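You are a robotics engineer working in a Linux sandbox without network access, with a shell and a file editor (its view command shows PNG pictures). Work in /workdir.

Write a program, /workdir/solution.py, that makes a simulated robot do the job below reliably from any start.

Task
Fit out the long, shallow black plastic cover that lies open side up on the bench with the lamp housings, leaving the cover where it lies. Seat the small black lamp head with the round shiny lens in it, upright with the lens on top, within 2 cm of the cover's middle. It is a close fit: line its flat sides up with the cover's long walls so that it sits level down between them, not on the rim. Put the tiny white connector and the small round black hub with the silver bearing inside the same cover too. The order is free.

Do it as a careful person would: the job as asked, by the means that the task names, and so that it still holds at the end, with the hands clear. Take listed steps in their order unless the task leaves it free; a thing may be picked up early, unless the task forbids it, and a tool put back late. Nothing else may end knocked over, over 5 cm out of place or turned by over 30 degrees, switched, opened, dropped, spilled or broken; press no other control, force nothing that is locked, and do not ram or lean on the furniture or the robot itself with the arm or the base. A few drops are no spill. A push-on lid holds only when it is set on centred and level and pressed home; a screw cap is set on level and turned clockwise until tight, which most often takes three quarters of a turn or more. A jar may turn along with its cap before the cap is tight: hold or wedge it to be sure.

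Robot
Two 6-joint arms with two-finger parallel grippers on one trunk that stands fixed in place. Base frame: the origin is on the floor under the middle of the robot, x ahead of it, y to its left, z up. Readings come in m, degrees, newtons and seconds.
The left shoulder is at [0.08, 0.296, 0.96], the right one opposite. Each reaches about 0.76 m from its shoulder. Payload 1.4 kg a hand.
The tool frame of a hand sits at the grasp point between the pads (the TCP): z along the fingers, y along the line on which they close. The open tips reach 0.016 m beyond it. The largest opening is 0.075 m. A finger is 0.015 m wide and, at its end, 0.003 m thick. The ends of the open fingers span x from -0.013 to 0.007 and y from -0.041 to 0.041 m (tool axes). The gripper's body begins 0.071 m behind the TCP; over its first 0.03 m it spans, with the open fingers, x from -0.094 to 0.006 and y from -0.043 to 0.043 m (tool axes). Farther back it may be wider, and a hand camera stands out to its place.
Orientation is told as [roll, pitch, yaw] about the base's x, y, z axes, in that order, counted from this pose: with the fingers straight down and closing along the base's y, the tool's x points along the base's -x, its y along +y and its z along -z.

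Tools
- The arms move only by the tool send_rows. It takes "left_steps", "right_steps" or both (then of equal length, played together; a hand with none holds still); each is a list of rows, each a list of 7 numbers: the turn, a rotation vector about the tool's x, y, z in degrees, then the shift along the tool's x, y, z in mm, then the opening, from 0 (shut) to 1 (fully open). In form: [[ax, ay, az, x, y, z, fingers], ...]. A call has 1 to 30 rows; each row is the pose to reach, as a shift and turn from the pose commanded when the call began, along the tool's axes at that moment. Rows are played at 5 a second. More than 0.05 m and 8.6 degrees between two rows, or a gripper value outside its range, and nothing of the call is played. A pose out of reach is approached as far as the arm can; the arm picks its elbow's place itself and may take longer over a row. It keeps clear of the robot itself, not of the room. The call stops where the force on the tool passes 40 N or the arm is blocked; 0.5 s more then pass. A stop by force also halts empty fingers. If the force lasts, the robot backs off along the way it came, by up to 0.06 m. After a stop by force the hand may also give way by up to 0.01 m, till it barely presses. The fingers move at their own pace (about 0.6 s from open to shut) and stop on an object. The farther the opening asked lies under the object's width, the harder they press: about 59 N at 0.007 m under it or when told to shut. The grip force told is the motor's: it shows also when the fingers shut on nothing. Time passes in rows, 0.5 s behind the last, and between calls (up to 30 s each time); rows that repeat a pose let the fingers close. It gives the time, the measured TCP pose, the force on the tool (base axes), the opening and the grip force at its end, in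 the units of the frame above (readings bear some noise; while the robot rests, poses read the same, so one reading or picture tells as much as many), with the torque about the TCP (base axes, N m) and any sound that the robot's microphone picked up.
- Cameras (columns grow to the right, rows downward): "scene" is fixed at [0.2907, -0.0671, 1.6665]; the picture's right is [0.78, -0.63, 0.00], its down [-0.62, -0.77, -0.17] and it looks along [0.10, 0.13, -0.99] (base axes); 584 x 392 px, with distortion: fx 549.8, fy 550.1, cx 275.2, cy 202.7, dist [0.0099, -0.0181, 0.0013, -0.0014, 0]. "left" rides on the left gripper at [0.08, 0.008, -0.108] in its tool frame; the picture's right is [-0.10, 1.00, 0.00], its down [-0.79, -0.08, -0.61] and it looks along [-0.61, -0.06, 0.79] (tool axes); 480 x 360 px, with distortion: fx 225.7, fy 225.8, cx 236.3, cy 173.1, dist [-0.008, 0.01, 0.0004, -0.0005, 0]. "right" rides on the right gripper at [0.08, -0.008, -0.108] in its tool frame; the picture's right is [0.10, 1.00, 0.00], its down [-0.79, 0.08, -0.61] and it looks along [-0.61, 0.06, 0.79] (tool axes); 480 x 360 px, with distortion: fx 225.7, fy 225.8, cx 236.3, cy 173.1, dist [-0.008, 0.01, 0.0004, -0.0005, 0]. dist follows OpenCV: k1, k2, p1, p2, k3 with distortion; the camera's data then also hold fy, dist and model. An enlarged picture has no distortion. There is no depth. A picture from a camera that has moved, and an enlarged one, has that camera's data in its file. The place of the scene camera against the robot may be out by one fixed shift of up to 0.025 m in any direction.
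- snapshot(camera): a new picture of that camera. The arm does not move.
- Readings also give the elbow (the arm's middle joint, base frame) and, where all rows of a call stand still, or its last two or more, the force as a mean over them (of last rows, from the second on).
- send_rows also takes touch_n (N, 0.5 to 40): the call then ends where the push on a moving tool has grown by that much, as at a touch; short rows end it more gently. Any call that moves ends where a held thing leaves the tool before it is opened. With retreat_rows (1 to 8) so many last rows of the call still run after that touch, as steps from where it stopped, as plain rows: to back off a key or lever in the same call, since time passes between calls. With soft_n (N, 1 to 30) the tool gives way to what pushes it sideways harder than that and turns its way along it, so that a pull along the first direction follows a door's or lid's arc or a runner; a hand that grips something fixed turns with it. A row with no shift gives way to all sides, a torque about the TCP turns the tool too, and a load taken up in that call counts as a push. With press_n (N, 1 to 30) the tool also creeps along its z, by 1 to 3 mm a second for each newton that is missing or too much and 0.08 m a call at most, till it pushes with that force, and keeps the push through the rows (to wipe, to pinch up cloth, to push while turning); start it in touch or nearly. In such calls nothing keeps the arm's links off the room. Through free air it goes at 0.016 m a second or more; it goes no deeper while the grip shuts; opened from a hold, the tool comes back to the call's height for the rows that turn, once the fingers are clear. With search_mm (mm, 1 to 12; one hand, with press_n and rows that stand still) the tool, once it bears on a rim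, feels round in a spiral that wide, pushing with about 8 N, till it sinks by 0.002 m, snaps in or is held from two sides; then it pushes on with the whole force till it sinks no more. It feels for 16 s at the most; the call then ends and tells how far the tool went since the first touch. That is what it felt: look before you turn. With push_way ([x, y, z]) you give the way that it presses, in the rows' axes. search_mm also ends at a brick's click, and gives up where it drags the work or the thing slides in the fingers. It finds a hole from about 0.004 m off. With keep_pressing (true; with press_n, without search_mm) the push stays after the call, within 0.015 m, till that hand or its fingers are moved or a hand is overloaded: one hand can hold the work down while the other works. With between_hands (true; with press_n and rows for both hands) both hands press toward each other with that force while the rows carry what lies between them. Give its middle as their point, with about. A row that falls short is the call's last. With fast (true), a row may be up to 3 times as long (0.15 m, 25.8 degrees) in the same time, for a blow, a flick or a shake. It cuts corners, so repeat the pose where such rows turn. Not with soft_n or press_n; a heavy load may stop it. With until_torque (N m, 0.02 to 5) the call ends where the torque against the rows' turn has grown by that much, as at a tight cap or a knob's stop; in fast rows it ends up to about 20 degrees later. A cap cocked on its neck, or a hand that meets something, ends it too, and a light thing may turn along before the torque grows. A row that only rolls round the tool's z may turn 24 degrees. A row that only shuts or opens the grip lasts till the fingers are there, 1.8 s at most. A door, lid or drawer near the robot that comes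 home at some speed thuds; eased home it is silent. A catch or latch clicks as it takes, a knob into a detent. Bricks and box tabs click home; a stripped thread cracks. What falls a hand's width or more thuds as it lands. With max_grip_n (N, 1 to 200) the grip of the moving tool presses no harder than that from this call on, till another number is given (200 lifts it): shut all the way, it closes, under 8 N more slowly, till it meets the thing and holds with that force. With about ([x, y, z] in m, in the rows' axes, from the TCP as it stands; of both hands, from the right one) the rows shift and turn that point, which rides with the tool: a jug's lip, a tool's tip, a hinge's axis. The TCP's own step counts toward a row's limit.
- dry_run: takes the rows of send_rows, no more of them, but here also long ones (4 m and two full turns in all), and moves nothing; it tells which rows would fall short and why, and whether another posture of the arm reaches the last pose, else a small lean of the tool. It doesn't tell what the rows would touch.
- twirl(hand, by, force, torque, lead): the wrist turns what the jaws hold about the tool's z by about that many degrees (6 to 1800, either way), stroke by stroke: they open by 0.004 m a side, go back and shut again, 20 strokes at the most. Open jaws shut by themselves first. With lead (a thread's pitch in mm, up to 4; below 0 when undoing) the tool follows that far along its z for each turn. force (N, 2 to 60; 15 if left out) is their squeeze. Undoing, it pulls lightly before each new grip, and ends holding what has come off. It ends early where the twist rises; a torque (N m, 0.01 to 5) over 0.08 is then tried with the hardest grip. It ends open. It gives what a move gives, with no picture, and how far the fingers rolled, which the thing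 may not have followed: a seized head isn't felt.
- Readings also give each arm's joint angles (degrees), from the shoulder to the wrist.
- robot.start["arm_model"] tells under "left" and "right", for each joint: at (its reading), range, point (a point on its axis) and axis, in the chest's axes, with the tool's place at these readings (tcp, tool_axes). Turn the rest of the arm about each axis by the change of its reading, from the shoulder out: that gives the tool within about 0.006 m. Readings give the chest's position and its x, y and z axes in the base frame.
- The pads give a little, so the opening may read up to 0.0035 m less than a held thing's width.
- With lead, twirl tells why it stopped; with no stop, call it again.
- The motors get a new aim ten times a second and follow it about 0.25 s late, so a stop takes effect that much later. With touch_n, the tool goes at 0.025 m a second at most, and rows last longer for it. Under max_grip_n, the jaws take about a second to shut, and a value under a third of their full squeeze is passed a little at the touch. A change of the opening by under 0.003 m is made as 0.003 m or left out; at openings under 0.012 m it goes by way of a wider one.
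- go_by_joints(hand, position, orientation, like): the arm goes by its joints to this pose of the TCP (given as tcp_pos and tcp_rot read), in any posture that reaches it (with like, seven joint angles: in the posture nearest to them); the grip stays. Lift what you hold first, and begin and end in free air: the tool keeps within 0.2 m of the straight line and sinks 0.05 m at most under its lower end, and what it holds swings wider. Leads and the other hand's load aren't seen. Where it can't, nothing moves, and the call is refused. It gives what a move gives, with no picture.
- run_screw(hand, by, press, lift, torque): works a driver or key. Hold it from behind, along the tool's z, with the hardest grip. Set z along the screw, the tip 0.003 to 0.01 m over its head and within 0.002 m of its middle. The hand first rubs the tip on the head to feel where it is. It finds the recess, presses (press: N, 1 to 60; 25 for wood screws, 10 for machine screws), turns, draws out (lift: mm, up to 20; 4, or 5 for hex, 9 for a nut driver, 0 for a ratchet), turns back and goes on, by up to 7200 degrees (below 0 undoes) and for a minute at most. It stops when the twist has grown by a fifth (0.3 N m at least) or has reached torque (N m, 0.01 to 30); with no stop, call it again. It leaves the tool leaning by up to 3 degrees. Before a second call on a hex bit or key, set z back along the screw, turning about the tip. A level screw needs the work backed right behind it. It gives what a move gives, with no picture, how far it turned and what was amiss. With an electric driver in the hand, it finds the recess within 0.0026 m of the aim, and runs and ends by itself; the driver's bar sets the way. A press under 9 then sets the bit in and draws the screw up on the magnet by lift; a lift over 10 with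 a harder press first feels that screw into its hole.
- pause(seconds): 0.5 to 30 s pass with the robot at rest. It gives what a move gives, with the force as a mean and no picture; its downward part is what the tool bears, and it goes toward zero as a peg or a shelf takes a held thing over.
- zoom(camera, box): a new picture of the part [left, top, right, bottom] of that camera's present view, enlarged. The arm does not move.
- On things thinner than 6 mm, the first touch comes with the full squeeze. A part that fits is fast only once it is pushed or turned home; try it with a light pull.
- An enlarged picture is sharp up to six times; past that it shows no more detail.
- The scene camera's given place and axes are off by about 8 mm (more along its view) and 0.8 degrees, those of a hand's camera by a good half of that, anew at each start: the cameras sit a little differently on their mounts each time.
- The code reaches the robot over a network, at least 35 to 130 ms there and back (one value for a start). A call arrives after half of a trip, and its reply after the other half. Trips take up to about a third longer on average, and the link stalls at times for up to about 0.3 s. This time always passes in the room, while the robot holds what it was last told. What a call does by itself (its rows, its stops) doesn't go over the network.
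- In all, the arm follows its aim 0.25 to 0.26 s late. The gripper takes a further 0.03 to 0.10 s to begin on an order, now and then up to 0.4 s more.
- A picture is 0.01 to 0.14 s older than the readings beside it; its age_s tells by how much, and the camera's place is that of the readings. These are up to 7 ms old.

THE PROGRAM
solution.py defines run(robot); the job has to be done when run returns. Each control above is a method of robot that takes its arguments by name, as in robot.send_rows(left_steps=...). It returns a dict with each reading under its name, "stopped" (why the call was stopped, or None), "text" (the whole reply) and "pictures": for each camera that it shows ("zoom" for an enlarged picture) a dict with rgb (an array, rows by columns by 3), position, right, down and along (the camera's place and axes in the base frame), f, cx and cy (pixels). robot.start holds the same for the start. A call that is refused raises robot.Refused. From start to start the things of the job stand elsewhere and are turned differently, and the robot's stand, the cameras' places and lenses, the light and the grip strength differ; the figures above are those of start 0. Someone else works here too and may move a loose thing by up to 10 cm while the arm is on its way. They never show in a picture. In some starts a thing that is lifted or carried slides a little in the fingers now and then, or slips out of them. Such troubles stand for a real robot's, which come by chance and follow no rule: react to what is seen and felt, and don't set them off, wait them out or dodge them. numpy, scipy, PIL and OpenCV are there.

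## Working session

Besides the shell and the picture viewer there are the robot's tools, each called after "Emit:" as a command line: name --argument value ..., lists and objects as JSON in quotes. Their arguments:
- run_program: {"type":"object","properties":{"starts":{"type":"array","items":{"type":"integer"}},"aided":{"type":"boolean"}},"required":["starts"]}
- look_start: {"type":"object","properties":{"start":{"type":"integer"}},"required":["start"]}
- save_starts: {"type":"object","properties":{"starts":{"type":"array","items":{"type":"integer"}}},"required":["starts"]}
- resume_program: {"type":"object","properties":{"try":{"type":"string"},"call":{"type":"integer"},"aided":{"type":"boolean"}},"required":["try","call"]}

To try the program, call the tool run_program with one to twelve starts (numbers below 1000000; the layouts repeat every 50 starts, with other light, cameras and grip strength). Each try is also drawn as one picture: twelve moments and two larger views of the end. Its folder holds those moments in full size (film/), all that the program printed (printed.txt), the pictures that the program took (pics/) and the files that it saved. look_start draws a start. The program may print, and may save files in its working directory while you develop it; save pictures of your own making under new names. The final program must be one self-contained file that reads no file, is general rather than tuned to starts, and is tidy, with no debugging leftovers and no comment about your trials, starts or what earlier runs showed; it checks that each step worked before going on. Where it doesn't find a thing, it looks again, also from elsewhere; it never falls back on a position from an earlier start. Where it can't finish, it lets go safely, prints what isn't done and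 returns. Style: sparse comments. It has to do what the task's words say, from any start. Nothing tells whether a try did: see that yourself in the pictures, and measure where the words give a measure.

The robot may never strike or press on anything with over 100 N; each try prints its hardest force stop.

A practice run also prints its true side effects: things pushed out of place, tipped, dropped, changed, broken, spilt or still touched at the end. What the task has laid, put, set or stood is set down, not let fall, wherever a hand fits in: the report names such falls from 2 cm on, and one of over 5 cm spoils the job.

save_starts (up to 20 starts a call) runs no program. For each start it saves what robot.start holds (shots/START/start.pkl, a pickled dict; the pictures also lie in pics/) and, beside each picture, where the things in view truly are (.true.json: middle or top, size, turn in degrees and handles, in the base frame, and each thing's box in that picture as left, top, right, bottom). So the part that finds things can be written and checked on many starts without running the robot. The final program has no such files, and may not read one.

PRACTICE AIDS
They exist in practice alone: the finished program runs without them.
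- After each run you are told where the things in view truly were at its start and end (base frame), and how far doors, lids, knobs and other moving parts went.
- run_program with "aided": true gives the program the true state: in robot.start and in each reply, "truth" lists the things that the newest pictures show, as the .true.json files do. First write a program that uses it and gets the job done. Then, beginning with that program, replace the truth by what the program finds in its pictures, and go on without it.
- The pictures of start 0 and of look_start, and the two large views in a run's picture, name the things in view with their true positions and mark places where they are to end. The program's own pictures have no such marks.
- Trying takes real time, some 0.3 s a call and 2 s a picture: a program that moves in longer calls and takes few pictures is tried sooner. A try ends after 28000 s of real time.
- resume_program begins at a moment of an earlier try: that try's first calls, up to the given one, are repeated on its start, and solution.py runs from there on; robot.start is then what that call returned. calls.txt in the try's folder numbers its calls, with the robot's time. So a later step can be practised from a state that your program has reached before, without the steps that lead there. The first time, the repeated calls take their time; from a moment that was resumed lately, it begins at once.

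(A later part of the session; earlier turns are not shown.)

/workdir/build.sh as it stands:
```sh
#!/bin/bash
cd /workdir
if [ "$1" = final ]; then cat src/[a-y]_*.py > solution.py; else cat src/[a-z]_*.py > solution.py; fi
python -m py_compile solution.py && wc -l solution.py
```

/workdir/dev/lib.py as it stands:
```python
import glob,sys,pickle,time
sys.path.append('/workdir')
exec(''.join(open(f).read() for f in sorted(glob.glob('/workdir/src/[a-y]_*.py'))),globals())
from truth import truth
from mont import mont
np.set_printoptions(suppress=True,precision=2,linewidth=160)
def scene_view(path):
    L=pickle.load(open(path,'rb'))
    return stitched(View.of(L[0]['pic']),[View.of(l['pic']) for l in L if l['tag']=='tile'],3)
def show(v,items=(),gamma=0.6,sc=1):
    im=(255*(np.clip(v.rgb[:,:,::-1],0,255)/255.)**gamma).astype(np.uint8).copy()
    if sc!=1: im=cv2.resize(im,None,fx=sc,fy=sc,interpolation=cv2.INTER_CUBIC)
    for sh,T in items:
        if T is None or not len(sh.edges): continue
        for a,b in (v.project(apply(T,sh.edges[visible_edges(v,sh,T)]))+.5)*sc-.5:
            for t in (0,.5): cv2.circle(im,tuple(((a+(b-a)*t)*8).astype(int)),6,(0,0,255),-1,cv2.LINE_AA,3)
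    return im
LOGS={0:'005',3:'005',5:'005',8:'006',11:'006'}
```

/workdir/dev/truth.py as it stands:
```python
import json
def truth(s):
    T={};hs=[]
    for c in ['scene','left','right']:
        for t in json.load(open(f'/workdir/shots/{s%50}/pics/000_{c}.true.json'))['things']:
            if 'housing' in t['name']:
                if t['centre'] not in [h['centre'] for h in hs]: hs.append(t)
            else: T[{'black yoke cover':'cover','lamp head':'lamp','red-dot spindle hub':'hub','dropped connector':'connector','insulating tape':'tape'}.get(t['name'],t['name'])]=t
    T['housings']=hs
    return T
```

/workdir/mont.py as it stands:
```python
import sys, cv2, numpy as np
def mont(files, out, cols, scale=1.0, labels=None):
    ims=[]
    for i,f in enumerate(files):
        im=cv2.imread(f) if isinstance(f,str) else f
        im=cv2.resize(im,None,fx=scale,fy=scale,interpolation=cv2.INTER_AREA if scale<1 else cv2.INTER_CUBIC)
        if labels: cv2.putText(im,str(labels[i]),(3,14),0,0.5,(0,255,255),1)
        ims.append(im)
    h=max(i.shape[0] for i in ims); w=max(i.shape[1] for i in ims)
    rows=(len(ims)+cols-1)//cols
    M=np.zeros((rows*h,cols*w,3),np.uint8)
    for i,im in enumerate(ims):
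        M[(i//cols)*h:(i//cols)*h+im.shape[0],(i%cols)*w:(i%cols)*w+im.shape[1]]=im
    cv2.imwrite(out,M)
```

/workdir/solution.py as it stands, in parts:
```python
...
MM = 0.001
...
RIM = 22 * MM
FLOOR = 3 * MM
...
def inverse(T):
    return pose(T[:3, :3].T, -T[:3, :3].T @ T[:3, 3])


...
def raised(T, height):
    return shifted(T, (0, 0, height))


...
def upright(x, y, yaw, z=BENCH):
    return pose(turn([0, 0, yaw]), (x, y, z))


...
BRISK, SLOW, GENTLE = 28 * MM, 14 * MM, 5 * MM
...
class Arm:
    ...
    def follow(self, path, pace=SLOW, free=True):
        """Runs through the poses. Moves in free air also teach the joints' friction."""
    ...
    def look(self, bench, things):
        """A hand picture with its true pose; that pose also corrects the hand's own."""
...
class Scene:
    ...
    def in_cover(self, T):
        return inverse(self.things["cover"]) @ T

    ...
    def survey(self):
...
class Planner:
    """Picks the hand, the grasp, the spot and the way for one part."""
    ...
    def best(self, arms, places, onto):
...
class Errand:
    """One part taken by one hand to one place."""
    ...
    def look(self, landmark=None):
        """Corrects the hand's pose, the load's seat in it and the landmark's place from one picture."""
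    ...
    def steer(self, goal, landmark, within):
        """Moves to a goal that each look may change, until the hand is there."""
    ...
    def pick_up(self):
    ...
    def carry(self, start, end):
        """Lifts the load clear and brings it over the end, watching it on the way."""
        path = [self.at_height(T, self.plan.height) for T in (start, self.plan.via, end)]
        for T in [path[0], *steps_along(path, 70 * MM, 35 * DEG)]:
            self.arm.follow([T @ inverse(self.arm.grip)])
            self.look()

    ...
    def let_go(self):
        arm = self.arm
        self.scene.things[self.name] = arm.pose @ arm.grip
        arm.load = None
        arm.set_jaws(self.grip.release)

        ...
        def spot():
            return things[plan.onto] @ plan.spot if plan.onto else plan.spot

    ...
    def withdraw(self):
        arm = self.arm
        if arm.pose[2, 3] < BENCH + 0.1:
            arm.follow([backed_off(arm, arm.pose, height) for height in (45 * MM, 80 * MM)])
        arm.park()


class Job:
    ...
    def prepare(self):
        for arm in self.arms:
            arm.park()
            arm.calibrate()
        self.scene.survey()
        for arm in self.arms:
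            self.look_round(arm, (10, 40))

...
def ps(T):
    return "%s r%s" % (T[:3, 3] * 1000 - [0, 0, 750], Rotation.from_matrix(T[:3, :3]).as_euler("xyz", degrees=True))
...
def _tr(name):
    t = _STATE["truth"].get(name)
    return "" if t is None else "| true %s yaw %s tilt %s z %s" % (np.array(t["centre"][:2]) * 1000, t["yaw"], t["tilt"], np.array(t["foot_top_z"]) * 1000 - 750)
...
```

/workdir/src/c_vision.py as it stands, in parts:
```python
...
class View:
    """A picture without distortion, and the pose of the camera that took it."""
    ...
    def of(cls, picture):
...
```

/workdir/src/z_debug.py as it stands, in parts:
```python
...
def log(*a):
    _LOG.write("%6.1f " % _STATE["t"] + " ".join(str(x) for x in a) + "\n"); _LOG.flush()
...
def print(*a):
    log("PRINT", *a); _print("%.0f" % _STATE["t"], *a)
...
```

```bash
cd /workdir; head -120 runs/007_start8/log.txt | cut -c1-220; tail -1 runs/007_start8/log.txt
```

```text
   6.0  move #1 l [272.1 512.1 270. ] r[  0. -25.  45.] miss [ 0.7  0.9 -0.9] [ 0.1 -0.1 -0. ] open 74.9 F [-1.9, -1.7, -1.8]
   8.8  jaws 0.0 0.0 39.5
  10.8  jaws 0.0375 0.038 0.1
  12.7  jaws 0.075 0.0749 0.1
  12.7 calibrate left 0.7308100023486785 [  72.4    5.  -102.9]
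  18.8  move #9 r [ 272.1 -512.1  270. ] r[ -0. -25. -45.] miss [ 0.1  1.  -1.2] [-0.1  0.1  0.1] open 74.9 F [-2.0, 2.2, -1.9]
  21.5  jaws 0.0 0.0 36.9
  23.3  jaws 0.0375 0.038 0.0
  25.2  jaws 0.075 0.0749 0.0
  25.2 calibrate right 0.8417222345973379 [  74.8  -10.9 -107.4]
  25.2 mosaic #0
  25.2   find cover [0.8, 0.62, 0.24, 0.23, 0.22, 0.2, 0] [527.7 -75.3 -19.6] r[ 0.  0. 25.] | true [527. -82.] yaw 25.0 tilt 0 z [ 0. 22.]
  25.2    fit #-1 cover 0.80 [527.7 -75.3   0. ] r[ 0.  0. 25.] moved [ 0. -0.  0.] | true [527. -82.] yaw 25.0 tilt 0 z [ 0. 22.]
  25.2   find lamp [0.71, 0.7, 0.69, 0.47, 0.44, 0.43, 0.26] [344.6  -3.2   0. ] r[ 0.   0.  38.2] | true [344.  -9.] yaw -144.0 tilt 0 z [ 0. 56.]
  25.2   find hub [0.67, 0.44, 0.31, 0] [446.1 109.3   0. ] r[0. 0. 0.] | true [446. 105.] yaw 25.0 tilt 0 z [ 0. 22.]
  25.2   find connector [0.69, 0.69, 0.69, 0.66, 0.51, 0.48, 0.33] [400.7 -41.9   0. ] r[  0.    0.  166.9] | true [400. -48.] yaw -13.0 tilt 0 z [0. 6.]
  25.2 survey {'hub': False, 'connector': False, 'lamp': False} rise 0.019604138465520116
  25.2     cover [527.7 -75.3   0. ] r[ 0.  0. 25.] [   0.    0. -750.] r[0. 0. 0.] | true [527. -82.] yaw 25.0 tilt 0 z [ 0. 22.]
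  25.2     lamp [344.6  -3.2   0. ] r[ 0.   0.  38.2] [-135.5  142.7 -750. ] r[ 0.   0.  13.2] | true [344.  -9.] yaw -144.0 tilt 0 z [ 0. 56.]
  25.2     hub [446.1 109.3   0. ] r[0. 0. 0.] [   4.   201.8 -750. ] r[  0.   0. -25.] | true [446. 105.] yaw 25.0 tilt 0 z [ 0. 22.]
  25.2     connector [400.7 -41.9   0. ] r[  0.    0.  166.9] [-101.    83.9 -750. ] r[  0.    0.  141.9] | true [400. -48.] yaw -13.0 tilt 0 z [0. 6.]
  35.0  move #27 l [355.4 247.9 270. ] r[  0. -25. -10.] miss [-2.9 -2.4 -2. ] [ 0.   0.7 -0.5] open 74.9 F [-3.2, 0.5, -2.6]
  35.0   locate True -1 shift [-4.6  8.2  2.1] turn [ 2.1 -2.2 -2.6] sd [0.2 0.3 0.2 1.3 1.3 1.1]
  37.9  move #29 l [289.8 107.2 270. ] r[  0. -25. -40.] miss [1.4 0.9 0.5] [-0.  -0.1  0.1] open 74.9 F [-2.1, 2.4, -2.8]
  37.9   locate True -1 shift [ 0.6 -1.8 -1.5] turn [-0.  -0.1  0.1] sd [0.2 0.3 0.2 1.1 1.3 1.4]
  43.2  move #31 l [272.1 512.1 270. ] r[  0. -25.  45.] miss [ 1.3 -0.1 -0.4] [0.3 0.2 0.1] open 74.9 F [-0.8, -3.0, -3.0]
  47.4  move #33 r [ 355.4 -247.9  270. ] r[ -0. -25.  10.] miss [-0.7 -0.6 -2.5] [0.4 0.7 0.2] open 74.9 F [-4.5, -0.5, -2.1]
  47.4   locate True -1 shift [-0.3  3.9 -1.2] turn [-0.2 -1.1  1.3] sd [0.2 0.4 0.2 1.8 1.  2.3]
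  50.0  move #35 r [ 289.8 -107.2  270. ] r[  0. -25.  40.] miss [-0.3  1.5  1.3] [ 0.2 -0.2  0.1] open 74.9 F [-1.6, -2.6, -2.2]
  50.0   locate True -1 shift [ 0.   1.1 -0.3] turn [-0.4 -0.2  0.1] sd [0.2 0.2 0.2 1.2 0.8 1. ]
  55.1  move #37 r [ 272.1 -512.1  270. ] r[ -0. -25. -45.] miss [-0.1 -2.4  0.8] [-0.3  0.1 -0.4] open 74.9 F [-1.1, 2.7, -2.9]
  55.9 PLAN hub right cost 0.8 [440.5 107.6  26.9] r[  0.  -30.   16.7] cover [-69.   0.   3.] height 0.038 via [0.5 0. ]
  62.0  move #39 r [264.7 -80.7 270. ] r[ -0. -25.  47.] miss [-2.3  0.6  0.1] [0.2 0.3 0.3] open 74.9 F [-2.2, -2.7, -2.4]
  63.7  jaws 0.052000000000000005 0.0521 0.0
  63.7   locate True -1 shift [-0.8  0.9  0.1] turn [-0.1 -0.1  0.1] sd [0.2 0.2 0.2 1.2 0.9 1.1]
  66.9  move #42 r [421.8  87.5 126.9] r[  0.  -30.   16.7] miss [0.3 0.8 1.7] [ 0.4 -0.5  0.4] open 52.1 F [-3.3, -5.6, -1.5]
  66.9   locate True -1 shift [-0.8 -1.4 -2.1] turn [ 0.3  0.1 -0.1] sd [0.2 0.2 0.2 0.5 0.5 0.5]
  66.9    fit #1 hub 0.81 [445.4 111.2   0.1] r[-0. -0. -0.] moved [-0.7  1.9  0.1] | true [446. 105.] yaw 25.0 tilt 0 z [ 0. 22.]
  69.5  move #45 r [439.8 109.5  59.9] r[  0.  -30.   16.7] miss [0.7 1.5 2.7] [ 0.4 -0.2 -0.1] open 52.1 F [-4.2, -5.4, 0.3]
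  69.5   locate True -1 shift [ 0.9 -0.6  0. ] turn [-0.   0.1 -0. ] sd [0.2 0.2 0.2 0.4 0.4 0.4]
  69.5    fit #2 hub 0.76 [445.3 111.4   0.1] r[ 0. -0.  0.] moved [-0.   0.2  0.1] | true [446. 105.] yaw 25.0 tilt 0 z [ 0. 22.]
  71.5  move #48 r [439.8 109.7  26.9] r[  0.  -30.   16.7] miss [-1.6 -2.3 -1.6] [-0.4  0.3 -0.1] open 52.1 F [0.2, -0.4, 1.7]
  71.5   locate True -1 shift [ 0.2 -0.2  0.2] turn [ 0. -0. -0.] sd [0.2 0.2 0.2 0.3 0.3 0.4]
  71.5    fit #3 hub 0.77 [445.3 111.6   0. ] r[ 0.  0. -0.] moved [-0.   0.3  0. ] | true [446. 105.] yaw 25.0 tilt 0 z [ 0. 22.]
  73.0  move #51 r [439.7 109.9  26.9] r[  0.  -30.   16.7] miss [ 1.9  1.7 -0.3] [ 0.2 -0.2 -0.1] open 52.1 F [-0.9, -2.4, -0.1]
  73.0   locate True -1 shift [-0.  -0.3 -0.2] turn [-0. -0. -0.] sd [0.2 0.2 0.2 0.3 0.3 0.4]
  73.0    fit #4 hub 0.73 [446.3 112.5  -0.1] r[-0.  0.  0.] moved [ 1.   0.9 -0.1] | true [446. 105.] yaw 25.0 tilt 0 z [ 0. 22.]
  76.0  jaws 0 0.0294 26.8
  76.0   locate True -1 shift [-0.   0.1 -0.1] turn [-0.   0.   0.1] sd [0.2 0.2 0.2 0.3 0.3 0.4]
  76.0    fit #5 hub 0.70 [443.  112.7   0.6] r[-0.5  2.   0.1] moved [-3.  -0.8  0.7] | true [445. 107.] yaw 26.0 tilt 0 z [ 0. 22.]
  76.0    grip [11.2  0.1 23.3] load [443.  112.7   0.6] r[-0.5  2.   0.1]
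  77.9  move #57 r [443.6 111.4  63.7] r[  0.1 -32.2  16.6] miss [-1.5 -2.2 -5.5] [-0.9  0.8  0.1] open 29.4 F [0.1, -1.1, -2.1]
  77.9   locate True -1 shift [-0.5  0.  -0.6] turn [0.  0.1 0. ] sd [0.2 0.2 0.2 0.4 0.3 0.4]
  77.9    fit #6 hub 0.82 [447.1 110.9  30.7] r[-0.1 -1.9  0.1] moved [ 3.2  1.  -1. ] | true [446. 104.] yaw 26.0 tilt 1 z [31. 54.]
  77.9    grip [ 8.9  0.1 25.9] load [447.1 110.9  30.7] r[-0.1 -1.9  0.1]
  80.0  move #60 r [446.3  56.3  64.9] r[  0.1 -29.3  11.4] miss [-1.1 -1.2 -2.9] [-0.4  0.3 -0.1] open 29.4 F [3.9, 4.7, -1.5]
  80.0   locate True -1 shift [-1.6  1.7  1.3] turn [ 0.1 -0.   0.2] sd [0.2 0.2 0.2 0.4 0.4 0.4]
  80.0    fit #7 hub 0.79 [450.1  58.2  35.5] r[-0.3  0.1 -5.1] moved [ 2.  -0.2 -0.9] | true [447.  52.] yaw 21.0 tilt 1 z [37. 59.]
  80.0    grip [ 7.6 -0.4 27.6] load [450.1  58.2  35.5] r[-0.3  0.1 -5.1]
  82.1  move #63 r [448.9   2.1  65.8] r[  0.1 -29.1   6.3] miss [ 0.  -0.7 -2.1] [-0.  -0.1  0. ] open 29.4 F [4.5, 4.9, -1.2]
  82.1   locate True -1 shift [0.1 0.5 0.7] turn [-0.  -0.1  0.1] sd [0.2 0.2 0.2 0.4 0.4 0.4]
  82.1    fit #8 hub 0.79 [454.2   2.6  37.4] r[ -0.2   0.2 -10.4] moved [-1.9  0.2  0.5] | true [453.  -4.] yaw 15.0 tilt 1 z [38. 61.]
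  82.1    grip [ 8.9 -0.1 26.2] load [454.2   2.6  37.4] r[ -0.2   0.2 -10.4]
  84.4  move #66 r [455.3 -51.1  65.2] r[  0.1 -29.6   1.1] miss [-0.1 -0.1  0. ] [-0.   0.2  0.1] open 29.4 F [3.2, 2.4, -0.6]
  84.4   locate True -1 shift [ 0.8 -0.2  0.7] turn [ 0.3  0.  -0.1] sd [0.2 0.2 0.2 0.4 0.4 0.4]
  84.4    fit #9 hub 0.80 [461.  -50.6  38.8] r[  0.4   0.2 -15.6] moved [-0.   0.2  0. ] | true [460. -58.] yaw 10.0 tilt 1 z [39. 62.]
  84.4    grip [ 9.   0.1 26.1] load [461.  -50.6  38.8] r[  0.4   0.2 -15.6]
  86.6  move #69 r [ 460.1 -104.2   65.2] r[  0.  -29.5  -4.1] miss [1.5 0.8 1.5] [ 0.  -0.1 -0.1] open 29.4 F [4.0, 2.2, -1.9]
  86.6   locate True -1 shift [ 0.5  0.4 -0.2] turn [ 0.1 -0.   0.1] sd [0.2 0.2 0.2 0.4 0.4 0.4]
  86.6    fit #10 hub 0.72 [ 466.5 -103.2   40.3] r[  0.4  -1.1 -21. ] moved [-0.8 -0.3  0.9] | true [ 465. -110.] yaw 5.0 tilt 1 z [41. 63.]
  86.6    grip [ 9.2 -0.2 24.9] load [ 466.5 -103.2   40.3] r[  0.4  -1.1 -21. ]
  86.6   locate True -1 shift [ 0.  -0.1  0.1] turn [-0.  0.  0.] sd [0.2 0.2 0.2 0.4 0.4 0.4]
  86.6    fit #11 cover 0.74 [528.3 -75.4  -0.3] r[ 0.   0.1 25. ] moved [ 0.6 -0.2 -0.3] | true [527. -82.] yaw 25.0 tilt 0 z [ 0. 22.]
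  86.6    fit #12 hub 0.73 [ 466.4 -103.2   40.6] r[  0.4  -1.2 -21. ] moved [-0.1 -0.  -0. ] | true [ 465. -110.] yaw 5.0 tilt 1 z [41. 63.]
  86.6    grip [ 9.3 -0.3 24.9] load [ 466.4 -103.2   40.6] r[  0.4  -1.2 -21. ]
  88.7  move #74 r [ 462.2 -104.1   56.3] r[  0.2 -28.4  -4. ] miss [-1.1 -0.7  0.4] [ 0.1 -0.1 -0.3] open 29.4 F [-2.8, -1.2, 0.9]
  88.7   locate True -1 shift [ 0.3 -0.3  0.5] turn [ 0.   0.1 -0. ] sd [0.2 0.2 0.2 0.4 0.4 0.4]
  88.7    fit #13 cover 0.76 [528.3 -75.6  -0.5] r[ 0.1  0.1 25. ] moved [-0.  -0.2 -0.5] | true [527. -82.] yaw 25.0 tilt 0 z [ 0. 22.]
  88.7    fit #14 hub 0.75 [ 466.  -105.3   30.5] r[  0.1   0.3 -21.1] moved [ 0.9  0.2 -0.7] | true [ 464. -112.] yaw 5.0 tilt 2 z [30. 54.]
  88.7    grip [ 8.8  0.  25.9] load [ 466.  -105.3   30.5] r[  0.1   0.3 -21.1]
  90.9  move #77 r [ 461.1 -104.5   38.9] r[  0.1 -28.9  -4.1] miss [0.7 1.  4.2] [ 0.1 -0.1  0.2] open 29.4 F [0.7, 0.0, 4.6]
  90.9   locate True -1 shift [ 0.8 -0.9  0.3] turn [ 0.   0.1 -0.3] sd [0.2 0.2 0.2 0.4 0.4 0.4]
  90.9    fit #15 cover 0.76 [527.9 -75.7  -1. ] r[ 0.2  0.2 24.7] moved [-0.6 -0.2 -1. ] | true [528. -82.] yaw 25.0 tilt 0 z [ 0. 22.]
  90.9    fit #16 hub 0.77 [ 466.6 -105.3   17.9] r[  0.2  -0.6 -21. ] moved [-1.  -0.3  0.8] | true [ 466. -112.] yaw 5.0 tilt 1 z [16. 40.]
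  90.9    grip [ 9.2 -0.3 24.7] load [ 466.6 -105.3   17.9] r[  0.2  -0.6 -21. ]
  93.0  move #80 r [ 461.8 -104.2   27.1] r[  0.2 -28.5  -4.3] miss [ 5.1  2.2 15.9] [ 0.6 -1.7  0.2] open 29.4 F [-3.3, -2.6, 9.1]
  93.0   locate True -1 shift [ 0.6 -0.4  0. ] turn [ 0.1  0.1 -0.1] sd [0.2 0.2 0.2 0.4 0.4 0.4]
  93.0    fit #17 cover 0.77 [527.8 -75.8  -0.9] r[ 0.2  0.2 24.6] moved [-0.3  0.  -0.9] | true [528. -82.] yaw 25.0 tilt 0 z [ 0. 22.]
  93.0    fit #18 hub 0.81 [ 473.4 -102.4   16.8] r[  1.1  -1.9 -21. ] moved [ 1.4  0.4 -0.8] | true [ 471. -109.] yaw 5.0 tilt 1 z [17. 39.]
  93.0    grip [ 8.5  0.1 26.1] load [ 473.4 -102.4   16.8] r[  1.1  -1.9 -21. ]
  95.2  move #83 r [ 460.5 -104.6   25. ] r[  0.3 -28.2  -4.6] miss [ 7.5  2.5 18.5] [ 0.3 -2.4 -0. ] open 29.4 F [-4.5, -3.5, 10.2]
  95.2   locate True -1 shift [ 0.4 -0.3 -0.2] turn [0.1 0.2 0. ] sd [0.2 0.2 0.2 0.4 0.4 0.4]
  95.2    fit #19 cover 0.77 [528.  -75.6  -0.9] r[ 0.2  0.2 24.7] moved [-0.1  0.2 -0.9] | true [528. -82.] yaw 25.0 tilt 0 z [ 0. 22.]
  95.2    fit #20 hub 0.80 [ 474.7 -102.2   16.7] r[  1.3  -2.5 -21.2] moved [ 0.4 -0.  -0.1] | true [ 472. -109.] yaw 5.0 tilt 1 z [17. 39.]
  95.2    grip [ 8.2  0.2 26.4] load [ 474.7 -102.2   16.7] r[  1.3  -2.5 -21.2]
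  95.2  sink short 13.5
  97.1  move #86 r [ 460.5 -104.5   57.1] r[  0.3 -27.8  -4.6] miss [-2.6 -1.9 -2.3] [-0.1  0.2 -0.1] open 29.4 F [0.8, 0.9, -2.5]
  97.1   locate True -1 shift [-1.2  0.7 -1.3] turn [0.  0.6 0.2] sd [0.2 0.2 0.2 0.4 0.4 0.4]
  97.1    fit #21 cover 0.75 [527.6 -75.8  -1.3] r[ 0.3  0.2 24.6] moved [-0.7 -0.  -1.3] | true [527. -82.] yaw 25.0 tilt 0 z [ 0. 22.]
  97.1    fit #22 hub 0.69 [ 458.6 -105.9   27.8] r[ -0.4   0.4 -21.1] moved [-2.5 -0.4  1.6] | true [ 459. -112.] yaw 5.0 tilt 3 z [25. 49.]
  97.1    grip [ 9.7 -0.4 23.8] load [ 458.6 -105.9   27.8] r[ -0.4   0.4 -21.1]
  98.7  move #89 r [ 462.7 -104.2   55.6] r[  0.3 -28.   -4.7] miss [0.4 1.6 0.1] [ 0.1 -0.   0.1] open 29.4 F [-4.8, -1.8, 1.4]
  98.7   locate True -1 shift [ 0.4  0.4 -0.4] turn [0.2 0.1 0.1] sd [0.2 0.2 0.2 0.4 0.4 0.4]
  98.7    fit #23 cover 0.77 [527.8 -75.6  -0.7] r[ 0.1  0.2 24.9] moved [-0.2  0.4 -0.7] | true [527. -82.] yaw 25.0 tilt 0 z [ 0. 22.]
  98.7    fit #24 hub 0.75 [ 467.9 -101.7   28.6] r[ -0.1   1.1 -21. ] moved [ 1.7  0.3 -1.4] | true [ 466. -109.] yaw 5.0 tilt 3 z [28. 52.]
  98.7    grip [ 8.9 -0.  25.8] load [ 467.9 -101.7   28.6] r[ -0.1   1.1 -21. ]
 100.4  move #92 r [ 460.7 -104.4   56.9] r[  0.4 -29.1  -4.5] miss [-2.2  0.3 -3.7] [-0.   0.4  0.3] open 29.4 F [4.2, 2.0, -2.2]
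 100.4   locate True -1 shift [ 0.7 -1.3 -0.1] turn [-0.1  0.3 -0.2] sd [0.2 0.2 0.2 0.4 0.4 0.4]
 100.4    fit #25 cover 0.76 [527.5 -75.9  -0.7] r[ 0.1  0.2 24.9] moved [-0.6 -0.3 -0.7] | true [527. -82.] yaw 25.0 tilt 0 z [ 0. 22.]
 100.4    fit #26 hub 0.74 [ 462.9 -106.1   26.1] r[ -0.3   0.2 -21. ] moved [-0.6  0.1  0.2] | true [ 462. -113.] yaw 5.0 tilt 2 z [25. 49.]
 100.4    grip [ 9.3 -0.  25.3] load [ 462.9 -106.1   26.1] r[ -0.3   0.2 -21. ]
 101.9  move #95 r [ 461.1 -104.7   56.7] r[  0.5 -28.8  -4.4] miss [-0.3  0.2  0.6] [0.  0.1 0.1] open 29.4 F [-0.7, -0.5, -2.6]
 101.9   locate True -1 shift [ 0.2  0.2 -0.4] turn [0.1 0.1 0.1] sd [0.2 0.2 0.2 0.4 0.4 0.4]
 101.9    fit #27 cover 0.75 [527.6 -75.6  -0.7] r[ 0.1  0.2 24.9] moved [-0.2  0.2 -0.7] | true [527. -82.] yaw 25.0 tilt 0 z [ 0. 22.]
 101.9    fit #28 hub 0.74 [ 466.8 -104.1   29.9] r[  0.1  -0.3 -20.9] moved [ 1.8  0.1 -0.6] | true [ 464. -111.] yaw 5.0 tilt 2 z [30. 54.]
 101.9    grip [ 8.   0.2 26.7] load [ 466.8 -104.1   29.9] r[  0.1  -0.3 -20.9]
 104.2  move #98 r [ 459.7 -104.8   39.3] r[  0.5 -28.4  -4.4] miss [ 1.8 -0.7  3.4] [-0.  -0.3 -0.2] open 29.4 F [-0.9, 0.3, 2.6]
 104.2   locate True -1 shift [-0.5  0.6  1.3] turn [0.2 0.3 0.2] sd [0.2 0.2 0.2 0.4 0.4 0.4]
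 104.2    fit #29 cover 0.76 [527.8 -75.8  -1. ] r[ 0.2  0.2 24.7] moved [-0.1 -0.1 -1. ] | true [527. -82.] yaw 25.0 tilt 0 z [ 0. 22.]
 104.2    fit #30 hub 0.71 [ 467.2 -103.7   14.6] r[ -0.8   3.2 -21. ] moved [ 0.7  0.5 -2.2] | true [ 464. -111.] yaw 5.0 tilt 2 z [16. 40.]
 692.3 real 880.5476043224335 calls 857
```

```bash
cd /workdir; grep -B2 "sink short" runs/007_start8/log.txt | grep -v "grip\|^--" | cut -c1-200 | head -40; grep "PLAN\|PRINT" runs/007_start8/log.txt | cut -c1-200
```

```text
  95.2    fit #20 hub 0.80 [ 474.7 -102.2   16.7] r[  1.3  -2.5 -21.2] moved [ 0.4 -0.  -0.1] | true [ 472. -109.] yaw 5.0 tilt 1 z [17. 39.]
  95.2  sink short 13.5
 108.5    fit #34 hub 0.81 [ 475.2 -101.    17.1] r[  1.2  -2.1 -21.5] moved [-0.8 -0.1  0.3] | true [ 473. -108.] yaw 4.0 tilt 1 z [17. 40.]
 108.5  sink short 13.9
 117.7    fit #42 hub 0.80 [ 476.9 -101.1   16.7] r[  1.3  -0.6 -21.3] moved [-0.4  0.   0.1] | true [ 475. -108.] yaw 5.0 tilt 2 z [16. 40.]
 117.7  sink short 13.6
 139.9    fit #53 hub 0.70 [444.9 107.2   1.3] r[-1.2  1.2  0. ] moved [-0.4 -0.5  0.2] | true [448. 102.] yaw 26.0 tilt 2 z [ 0. 23.]
 139.9  sink short 1.3
 199.9    fit #75 hub 0.78 [ 475.5 -100.2   16.7] r[ -0.3  -2.1 -20.8] moved [-0.4  0.3  0.3] | true [ 473. -107.] yaw 6.0 tilt 1 z [16. 39.]
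 199.9  sink short 13.2
 215.5    fit #91 hub 0.76 [475.7 -99.8  16.8] r[  0.2  -0.9 -20.7] moved [-0.7 -0.6  0.3] | true [ 474. -106.] yaw 6.0 tilt 1 z [16. 39.]
 215.5  sink short 13.5
 228.2    fit #103 hub 0.77 [478.7 -99.   16.6] r[  0.2   0.1 -20.6] moved [-0.2  0.1 -0.2] | true [ 477. -106.] yaw 7.0 tilt 2 z [16. 39.]
 228.2  sink short 13.4
 306.0    fit #140 hub 0.79 [479.3 -97.2  16.3] r[ 0.9 -3.   8.2] moved [0.2 0.2 0. ] | true [ 476. -106.] yaw 40.0 tilt 1 z [17. 39.]
 306.0  sink short 12.9
 316.0    fit #150 hub 0.82 [478.8 -97.3  16.4] r[ 0.7 -3.1  8.3] moved [-0.7 -0.3  0.5] | true [ 476. -106.] yaw 40.0 tilt 1 z [17. 39.]
 316.0  sink short 13.0
 327.9    fit #162 hub 0.81 [478.8 -97.6  16.8] r[ 0.7 -2.9  8.3] moved [0.2 0.1 0.1] | true [ 477. -106.] yaw 40.0 tilt 0 z [17. 39.]
 327.9  sink short 13.5
 347.5    fit #173 hub 0.67 [439.  106.4  -1.2] r[-0.2  0.3  0. ] moved [-0.7 -0.3  0.2] | true [436.  98.] yaw 32.0 tilt 1 z [ 0. 23.]
 347.5  sink short -1.2
 406.3    fit #195 hub 0.83 [478.2 -97.5  16.3] r[ 0.8 -2.6  8.7] moved [-0.1 -0.   0.1] | true [ 476. -105.] yaw 41.0 tilt 1 z [17. 39.]
 406.3  sink short 12.9
 415.2    fit #203 hub 0.81 [481.1 -97.2  15.8] r[-0.7  0.2  8.7] moved [-1.4 -0.3  0.3] | true [ 480. -105.] yaw 41.0 tilt 2 z [16. 40.]
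 415.2  sink short 12.8
 430.4    fit #219 hub 0.82 [479.2 -99.1  16.6] r[ 0.4 -2.4  8.9] moved [-0.  -0.1  0. ] | true [ 478. -107.] yaw 41.0 tilt 1 z [17. 40.]
 430.4  sink short 13.3
 454.4    fit #232 hub 0.75 [433.2 103.6   0.7] r[-1.   0.7  0.1] moved [-1.8 -0.9  0.5] | true [436.  98.] yaw 33.0 tilt 1 z [ 0. 23.]
 454.4  sink short 2.0
 517.8    fit #260 hub 0.72 [477.3 -97.   16. ] r[-1.  -1.9 39.5] moved [ 0.1  0.1 -0.1] | true [ 476. -105.] yaw 72.0 tilt 1 z [17. 39.]
 517.8  sink short 12.6
 533.2    fit #276 hub 0.73 [476.1 -97.5  16. ] r[-0.8 -2.  39.6] moved [ 0.  0. -0.] | true [ 475. -105.] yaw 72.0 tilt 0 z [17. 39.]
 533.2  sink short 12.7
 548.5    fit #292 hub 0.74 [479.8 -95.8  16.3] r[-1.2 -2.  39.1] moved [ 0.2  0.3 -0.2] | true [ 478. -104.] yaw 72.0 tilt 1 z [17. 39.]
 548.5  sink short 13.0
 568.2    fit #303 hub 0.75 [429.8 101.5   0.7] r[-1.6  2.4  0.2] moved [-1.2 -0.4  0.2] | true [432.  96.] yaw 33.0 tilt 2 z [ 0. 23.]
 568.2  sink short 0.2
 638.6    fit #334 hub 0.78 [429.6 100.6   1.9] r[-0.9  1.1  0.1] moved [1.1 0.4 0.1] | true [432.  96.] yaw 34.0 tilt 2 z [ 0. 23.]
 638.6  sink short 1.2
  55.9 PLAN hub right cost 0.8 [440.5 107.6  26.9] r[  0.  -30.   16.7] cover [-69.   0.   3.] height 0.038 via [0.5 0. ]
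 117.7 PRINT the hub does not go down into its place
 154.0 PLAN hub right cost 0.9 [442.  104.2  28.1] r[  0.  -30.   16.3] cover [-69.  -0.   3.] height 0.038 via [0.5 0. ]
 228.2 PRINT the hub does not go down into its place
 247.4 PRINT the right hand does not get to its place
 260.4 PLAN hub right cost 0.9 [434.8 102.2  26.9] r[  0.  -30.   16.7] cover [-69.   0.   3.] height 0.038 via [0.5 0. ]
 327.9 PRINT the hub does not go down into its place
 361.0 PLAN hub right cost 0.8 [431.  101.1  25.6] r[  0.  -30.   16.9] cover [-69.  -0.   3.] height 0.038 via [ 0.5 -0. ]
 430.4 PRINT the hub does not go down into its place
 467.9 PLAN hub right cost 0.8 [430.3 100.   27.6] r[ -0.  -30.   16.9] cover [-69.   0.   3.] height 0.038 via [ 0.5 -0. ]
 548.5 PRINT the hub does not go down into its place
 581.4 PLAN hub right cost 0.7 [426.3  96.5  27.8] r[  0.  -25.   32.2] cover [-69.  -0.   3.] height 0.038 via [ 0.4 -0. ]
 621.6 PRINT the right hand does not get to its place
 651.5 PLAN hub right cost 0.7 [427.2  97.1  28.8] r[ -0.  -25.   32.1] cover [-68.9  -0.2   3.2] height 0.038 via [ 0.5 -0. ]
 681.5 PRINT the hub is not in the hand
 692.3 PRINT not done: hub, connector, lamp
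```

```bash
cd /workdir/dev; python - <<'E'
from lib import *
ims=[]
L=pickle.load(open('../runs/006_start8/log.pkl','rb'))
ix=[i for i,l in enumerate(L) if 'zoom' in l['tag'] and 'cover' in l['tag']]
print(ix)
for i in ix[:4]:
    v=View.of(L[i]['pic']);ims.append(cv2.resize(show(v,[],0.5),(720,520)))
mont(ims,'../v/m1.png',2,1)
E
```

```text
[11, 23, 25, 27, 29]
```

View /workdir/v/m1.png

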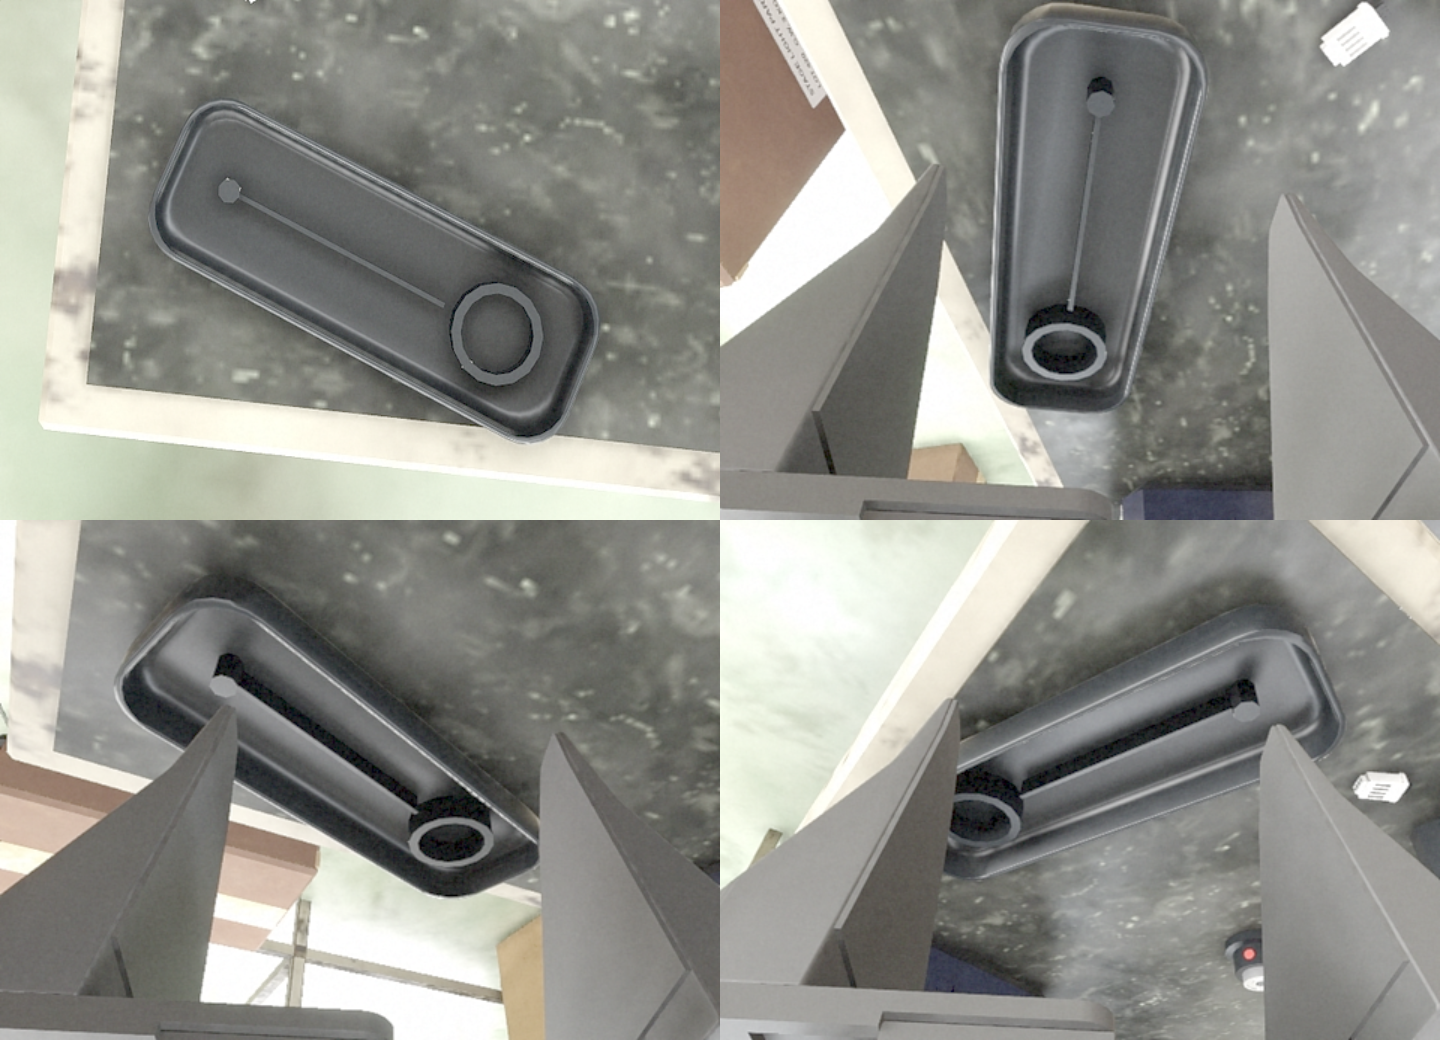

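```bash
cd /workdir; cat > dev/exp3.py <<'E'

def _exp(robot):
    job = Job(robot); job.prepare(); scene = job.scene
    for name, spots, last in (("lamp", [(0,0,0)], [(0,0),(-15,0),(15,0),(0,0)]), ("hub", [(60,0,14)], [(60,0),(76,0),(60,8),(60,0)]), ("connector", [(-55,16,0)], [(-52,0),(-86,0),(-55,17)])):
        pl = Planner(scene, name)
        plan = pl.best(job.arms, [(0, scene.things["cover"] @ upright(x*MM, y*MM, 0, FLOOR+z*MM)) for x,y,z in spots], "cover")
        if plan is None: log("no plan", name); continue
        e = Errand(scene, plan); arm = plan.arm
        e.pick_up(); e.carry(e.origin, scene.things["cover"] @ plan.spot); e.look("cover")
        for x, y in last:
            S = plan.spot.copy(); S[:3,3] = (x*MM, y*MM, FLOOR)
            goal = lambda h=0: (lambda: raised(scene.things["cover"] @ S, h) @ inverse(arm.grip))
            e.steer(goal(RIM+5*MM), "cover", 1.5*MM)
            arm.follow([goal(9*MM)()], GENTLE, free=False); e.look("cover")
            arm.follow([goal(0)()], GENTLE, free=False); e.look("cover")
            log("PROBE", name, x, y, ps(scene.in_cover(arm.pose @ arm.grip)), _tr(name))
        e.let_go(); e.withdraw(); scene.survey()
_run = _exp
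E
./build.sh; cat dev/exp3.py >> solution.py
```

```text
1378 solution.py
```

Emit:
run_program --starts '[8,18]' --aided true

```text
start 8: the program ran to its end; ended at 70 s after 47 calls; force stops 0; side effects: none; picture: runs/008_start8/film.png
truly, at the start (base frame, m): lamp head middle [0.344, -0.009, 0.778], turned -144.0 degrees; black yoke cover middle [0.527, -0.082, 0.761], turned 25.0 degrees; dropped connector middle [0.4, -0.048, 0.753], turned -13.0 degrees; red-dot spindle hub middle [0.446, 0.105, 0.761], turned 25.0 degrees; insulating tape middle [0.347, 0.148, 0.759], turned 45.0 degrees; red-dot hub bearing middle [0.446, 0.105, 0.775], slid to 0.0 (shut 0.0, open 0.007); black lamp housing middle [0.678, 0.131, 0.845], turned 31.0 degrees
truly, at the end (base frame, m): lamp head middle [0.341, 0.063, 0.778], turned -139.0 degrees; black yoke cover middle [0.527, -0.082, 0.761], turned 25.0 degrees; dropped connector middle [0.4, -0.048, 0.753], turned -13.0 degrees; red-dot spindle hub middle [0.446, 0.105, 0.761], turned 25.0 degrees; red-dot hub bearing middle [0.446, 0.105, 0.775], slid to 0.0 (shut 0.0, open 0.007); insulating tape middle [0.347, 0.148, 0.759], turned 45.0 degrees; black lamp housing middle [0.595, 0.529, 0.845], turned 55.0 degrees; black lamp housing middle [0.678, 0.131, 0.845], turned 31.0 degrees
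truly, parts that move: red-dot hub bearing slides from 0 (shut) to 7 (open) mm: 0 at the start, 0 to 0 on the way, 0 at the end
~^^^^^^^^^^^^^^^
  File "solution.py", line 1387, in _exp
    e.pick_up(); e.carry(e.origin, scene.things["cover"] @ plan.spot); e.look("cover")
    ~~~~~~~~~^^
  File "solution.py", line 1169, in pick_up
    self.steer(goal(self.grip.top - self.grip.tips + 14 * MM), name, 2.5 * MM)
    ~~~~~~~~~~^^^^^^^^^^^^^^^^^^^^^^^^^^^^^^^^^^^^^^^^^^^^^^^^^^^^^^^^^^^^^^^^
  File "solution.py", line 1140, in steer
    self.look(landmark)
    ~~~~~~~~~^^^^^^^^^^
  File "solution.py", line 1109, in look
    raise Setback(f"the {landmark} is not where it was")
<run_path>.Setback: the lamp is not where it was

start 18: the program ran to its end; ended at 155 s after 148 calls; force stops 0; side effects: none; picture: runs/008_start18/film.png
truly, at the start (base frame, m): lamp head middle [0.309, 0.052, 0.778], turned -158.0 degrees; black yoke cover middle [0.515, -0.115, 0.761], turned 14.0 degrees; dropped connector middle [0.358, -0.053, 0.753], turned 5.0 degrees; red-dot spindle hub middle [0.419, 0.087, 0.761], turned -67.0 degrees; insulating tape middle [0.347, 0.148, 0.759], turned 45.0 degrees; red-dot hub bearing middle [0.419, 0.087, 0.775], slid to 0.0 (shut 0.0, open 0.007)
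truly, at the end (base frame, m): lamp head middle [0.514, -0.123, 0.79], turned -166.0 degrees; black yoke cover middle [0.516, -0.115, 0.761], turned 14.0 degrees; dropped connector middle [0.358, -0.053, 0.753], turned 5.0 degrees; red-dot spindle hub middle [0.33, 0.083, 0.761], turned -67.0 degrees; red-dot hub bearing middle [0.33, 0.083, 0.775], slid to 0.0 (shut 0.0, open 0.007); insulating tape middle [0.347, 0.148, 0.759], turned 45.0 degrees; black lamp housing middle [0.678, 0.131, 0.845], turned 31.0 degrees; black lamp housing middle [0.595, 0.529, 0.845], turned 55.0 degrees; black lamp housing middle [0.82, 0.273, 0.845], turned 36.0 degrees
truly, parts that move: red-dot hub bearing slides from 0 (shut) to 7 (open) mm: 0 at the start, 0 to 0 on the way, 0 at the end
~~^^^^^^^^^^^^^^^
  File "solution.py", line 1387, in _exp
    e.pick_up(); e.carry(e.origin, scene.things["cover"] @ plan.spot); e.look("cover")
    ~~~~~~~~~^^
  File "solution.py", line 1169, in pick_up
    self.steer(goal(self.grip.top - self.grip.tips + 14 * MM), name, 2.5 * MM)
    ~~~~~~~~~~^^^^^^^^^^^^^^^^^^^^^^^^^^^^^^^^^^^^^^^^^^^^^^^^^^^^^^^^^^^^^^^^
  File "solution.py", line 1140, in steer
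    self.look(landmark)
    ~~~~~~~~~^^^^^^^^^^
  File "solution.py", line 1109, in look
    raise Setback(f"the {landmark} is not where it was")
<run_path>.Setback: the hub is not where it was
```

```bash
cd /workdir; grep -A14 PLAN runs/008_start8/log.txt | cut -c1-200 | head -20;  tail -22 runs/008_start8/log.txt | cut -c1-200 | head -12;tail -1 runs/008_start8/log.txt;  grep -B3 "PROBE" runs/008_start18/log.txt | cut -c1-200; grep -A5 "survey" runs/008_start18/log.txt | cut -c1-200; tail -1 runs/008_start18/log.txt
```

```text
  67.0    fit #1 lamp 0.71 [344.1  -3.4  -0. ] r[-0.   0.  37.2] moved [-0.4 -0.2 -0. ] | true [344.  -9.] yaw -144.0 tilt 0 z [ 0. 56.]
  69.6  move #45 r [340.7  -5.9  87. ] r[  0.  -25.   37.2] miss [-1.3 -0.9  1. ] [-0.3  0.3  0.3] open 74.9 F [-3.2, -2.3, 0.4]
  69.6   locate True -1 shift [-0.1 -0.2 -0.2] turn [0.  0.  0.1] sd [0.2 0.2 0.2 0.5 0.4 0.4]
  69.6    fit #2 lamp 0.28 [344.1  -6.2   0.2] r[-0.1  0.  39.9] moved [-0.  -2.8  0.2] | true [341.  63.] yaw -139.0 tilt 0 z [ 0. 56.]
  69.6 Traceback (most recent call last):
  File "solution.py", line 1373, in run
    _run(_Robot(robot))
    ~~~~^^^^^^^^^^^^^^^
  File "solution.py", line 1387, in _exp
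    e.pick_up(); e.carry(e.origin, scene.things["cover"] @ plan.spot); e.look("cover")
    ~~~~~~~~~^^
  File "solution.py", line 1169, in pick_up
  69.6 real 59.41530179977417 calls 47
  98.0    fit #18 cover 0.73 [ 524.6 -121.7   -0.2] r[ 0.   0.2 14.7] moved [ 0.1  0.4 -0.2] | true [ 515. -115.] yaw 14.0 tilt 0 z [ 0. 22.]
  98.0    fit #19 lamp 0.71 [ 525.  -122.    11.8] r[ 0.2 -0.5 14.1] moved [-0.2 -0.1  0.1] | true [ 514. -117.] yaw -167.0 tilt 1 z [13. 69.]
  98.0    grip [12.5  0.2 44. ] load [ 525.  -122.    11.8] r[ 0.2 -0.5 14.1]
  98.0 PROBE lamp 0 0 [   0.1   -0.4 -738.2] r[ 0.2 -0.5 -0.5] | true [ 514. -117.] yaw -167.0 tilt 1 z [13. 69.]
--
 105.9    fit #26 cover 0.73 [ 524.3 -122.    -0.1] r[ 0.   0.1 14.2] moved [-0.1 -0.2 -0.1] | true [ 516. -115.] yaw 14.0 tilt 0 z [ 0. 22.]
 105.9    fit #27 lamp 0.70 [ 512.3 -124.2   11.2] r[-0.   0.1 14.4] moved [ 0.1  0.1 -1. ] | true [ 502. -119.] yaw -167.0 tilt 1 z [13. 69.]
 105.9    grip [12.7  0.1 44.1] load [ 512.3 -124.2   11.2] r[-0.   0.1 14.4]
 105.9 PROBE lamp -15 0 [ -12.3    0.7 -738.8] r[-0.   0.1  0.2] | true [ 502. -119.] yaw -167.0 tilt 1 z [13. 69.]
--
 119.0    fit #40 cover 0.73 [ 524.2 -121.8   -0.3] r[ 0.   0.  14.5] moved [ 0.9  0.2 -0.3] | true [ 516. -115.] yaw 14.0 tilt 0 z [ 0. 22.]
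 119.0    fit #41 lamp 0.71 [ 537.4 -117.5   11.2] r[-0.2  0.6 15. ] moved [-0.1 -0.1 -0.8] | true [ 527. -112.] yaw -166.0 tilt 1 z [13. 69.]
 119.0    grip [11.8  0.1 47.7] load [ 537.4 -117.5   11.2] r[-0.2  0.6 15. ]
 119.0 PROBE lamp 15 0 [  13.9    0.8 -738.8] r[-0.2  0.6  0.5] | true [ 527. -112.] yaw -166.0 tilt 1 z [13. 69.]
--
 125.3    fit #46 cover 0.77 [ 523.9 -121.9    0.4] r[-0.1 -0.  14.5] moved [-0.2 -0.1  0.4] | true [ 516. -115.] yaw 14.0 tilt 0 z [ 0. 22.]
 125.3    fit #47 lamp 0.71 [ 522.5 -122.6   11.1] r[-0.  -0.2 14.4] moved [ 0.1 -0.   0.3] | true [ 513. -117.] yaw -167.0 tilt 0 z [13. 69.]
 125.3    grip [11.8 -0.  47.3] load [ 522.5 -122.6   11.1] r[-0.  -0.2 14.4]
 125.3 PROBE lamp 0 0 [  -1.5   -0.4 -738.9] r[-0.  -0.2 -0.1] | true [ 513. -117.] yaw -167.0 tilt 0 z [13. 69.]
  26.3 survey {'hub': False, 'connector': False, 'lamp': False} rise 0.00721145963630343
  26.3     cover [ 524.3 -121.4    0. ] r[ 0.   0.  14.5] [   0.    0. -750.] r[0. 0. 0.] | true [ 515. -115.] yaw 14.0 tilt 0 z [ 0. 22.]
  26.3     lamp [318.5  44.7   0. ] r[ 0.   0.  22.5] [-157.6  212.4 -750. ] r[0. 0. 8.] | true [309.  52.] yaw -158.0 tilt 0 z [ 0. 56.]
  26.3     hub [427.4  77.8   0. ] r[0. 0. 0.] [ -43.9  217.1 -750. ] r[  0.    0.  -14.5] | true [419.  87.] yaw -67.0 tilt 0 z [ 0. 22.]
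  26.3     connector [368.4 -59.4   0. ] r[0.  0.  4.6] [-135.4   99.1 -750. ] r[ 0.   0.  -9.9] | true [358. -53.] yaw 5.0 tilt 0 z [0. 6.]
  37.1  move #28 l [355.4 247.9 270. ] r[  0. -25. -10.] miss [-0.  -2.5 -0.2] [-0.3  0.4 -0.6] open 75.0 F [-2.9, 0.3, -2.5]
--
 136.3 survey {'hub': False, 'connector': False, 'lamp': np.False_} rise 0.00721145963630343
 136.3     cover [ 524.1 -121.3    0. ] r[ 0.   0.  14.4] [   0.    0. -750.] r[0. 0. 0.] | true [ 516. -115.] yaw 14.0 tilt 0 z [ 0. 22.]
 136.3     hub [427.6  77.8   0. ] r[0. 0. 0.] [ -43.9  216.8 -750. ] r[  0.    0.  -14.4] | true [419.  87.] yaw -67.0 tilt 0 z [ 0. 22.]
 136.3     connector [368.4 -59.4   0.1] r[0. 0. 5.] [-135.4   98.7 -749.9] r[ 0.   0.  -9.4] | true [358. -53.] yaw 5.0 tilt 0 z [0. 6.]
 136.3     lamp [ 525.2 -134.5    3. ] r[ 0.   0.  -9.2] [  -2.2  -13.1 -747. ] r[  0.    0.  -23.6] | true [ 514. -123.] yaw -166.0 tilt 13 z [ 7. 74.]
 145.5  move #140 r [271.3 -87.1 270. ] r[  0.  -25.   45.2] miss [2.3 1.  2.1] [ 0.5 -0.5 -0.2] open 71.6 F [-0.6, -3.4, -2.2]
 153.8 real 161.19766664505005 calls 148
```

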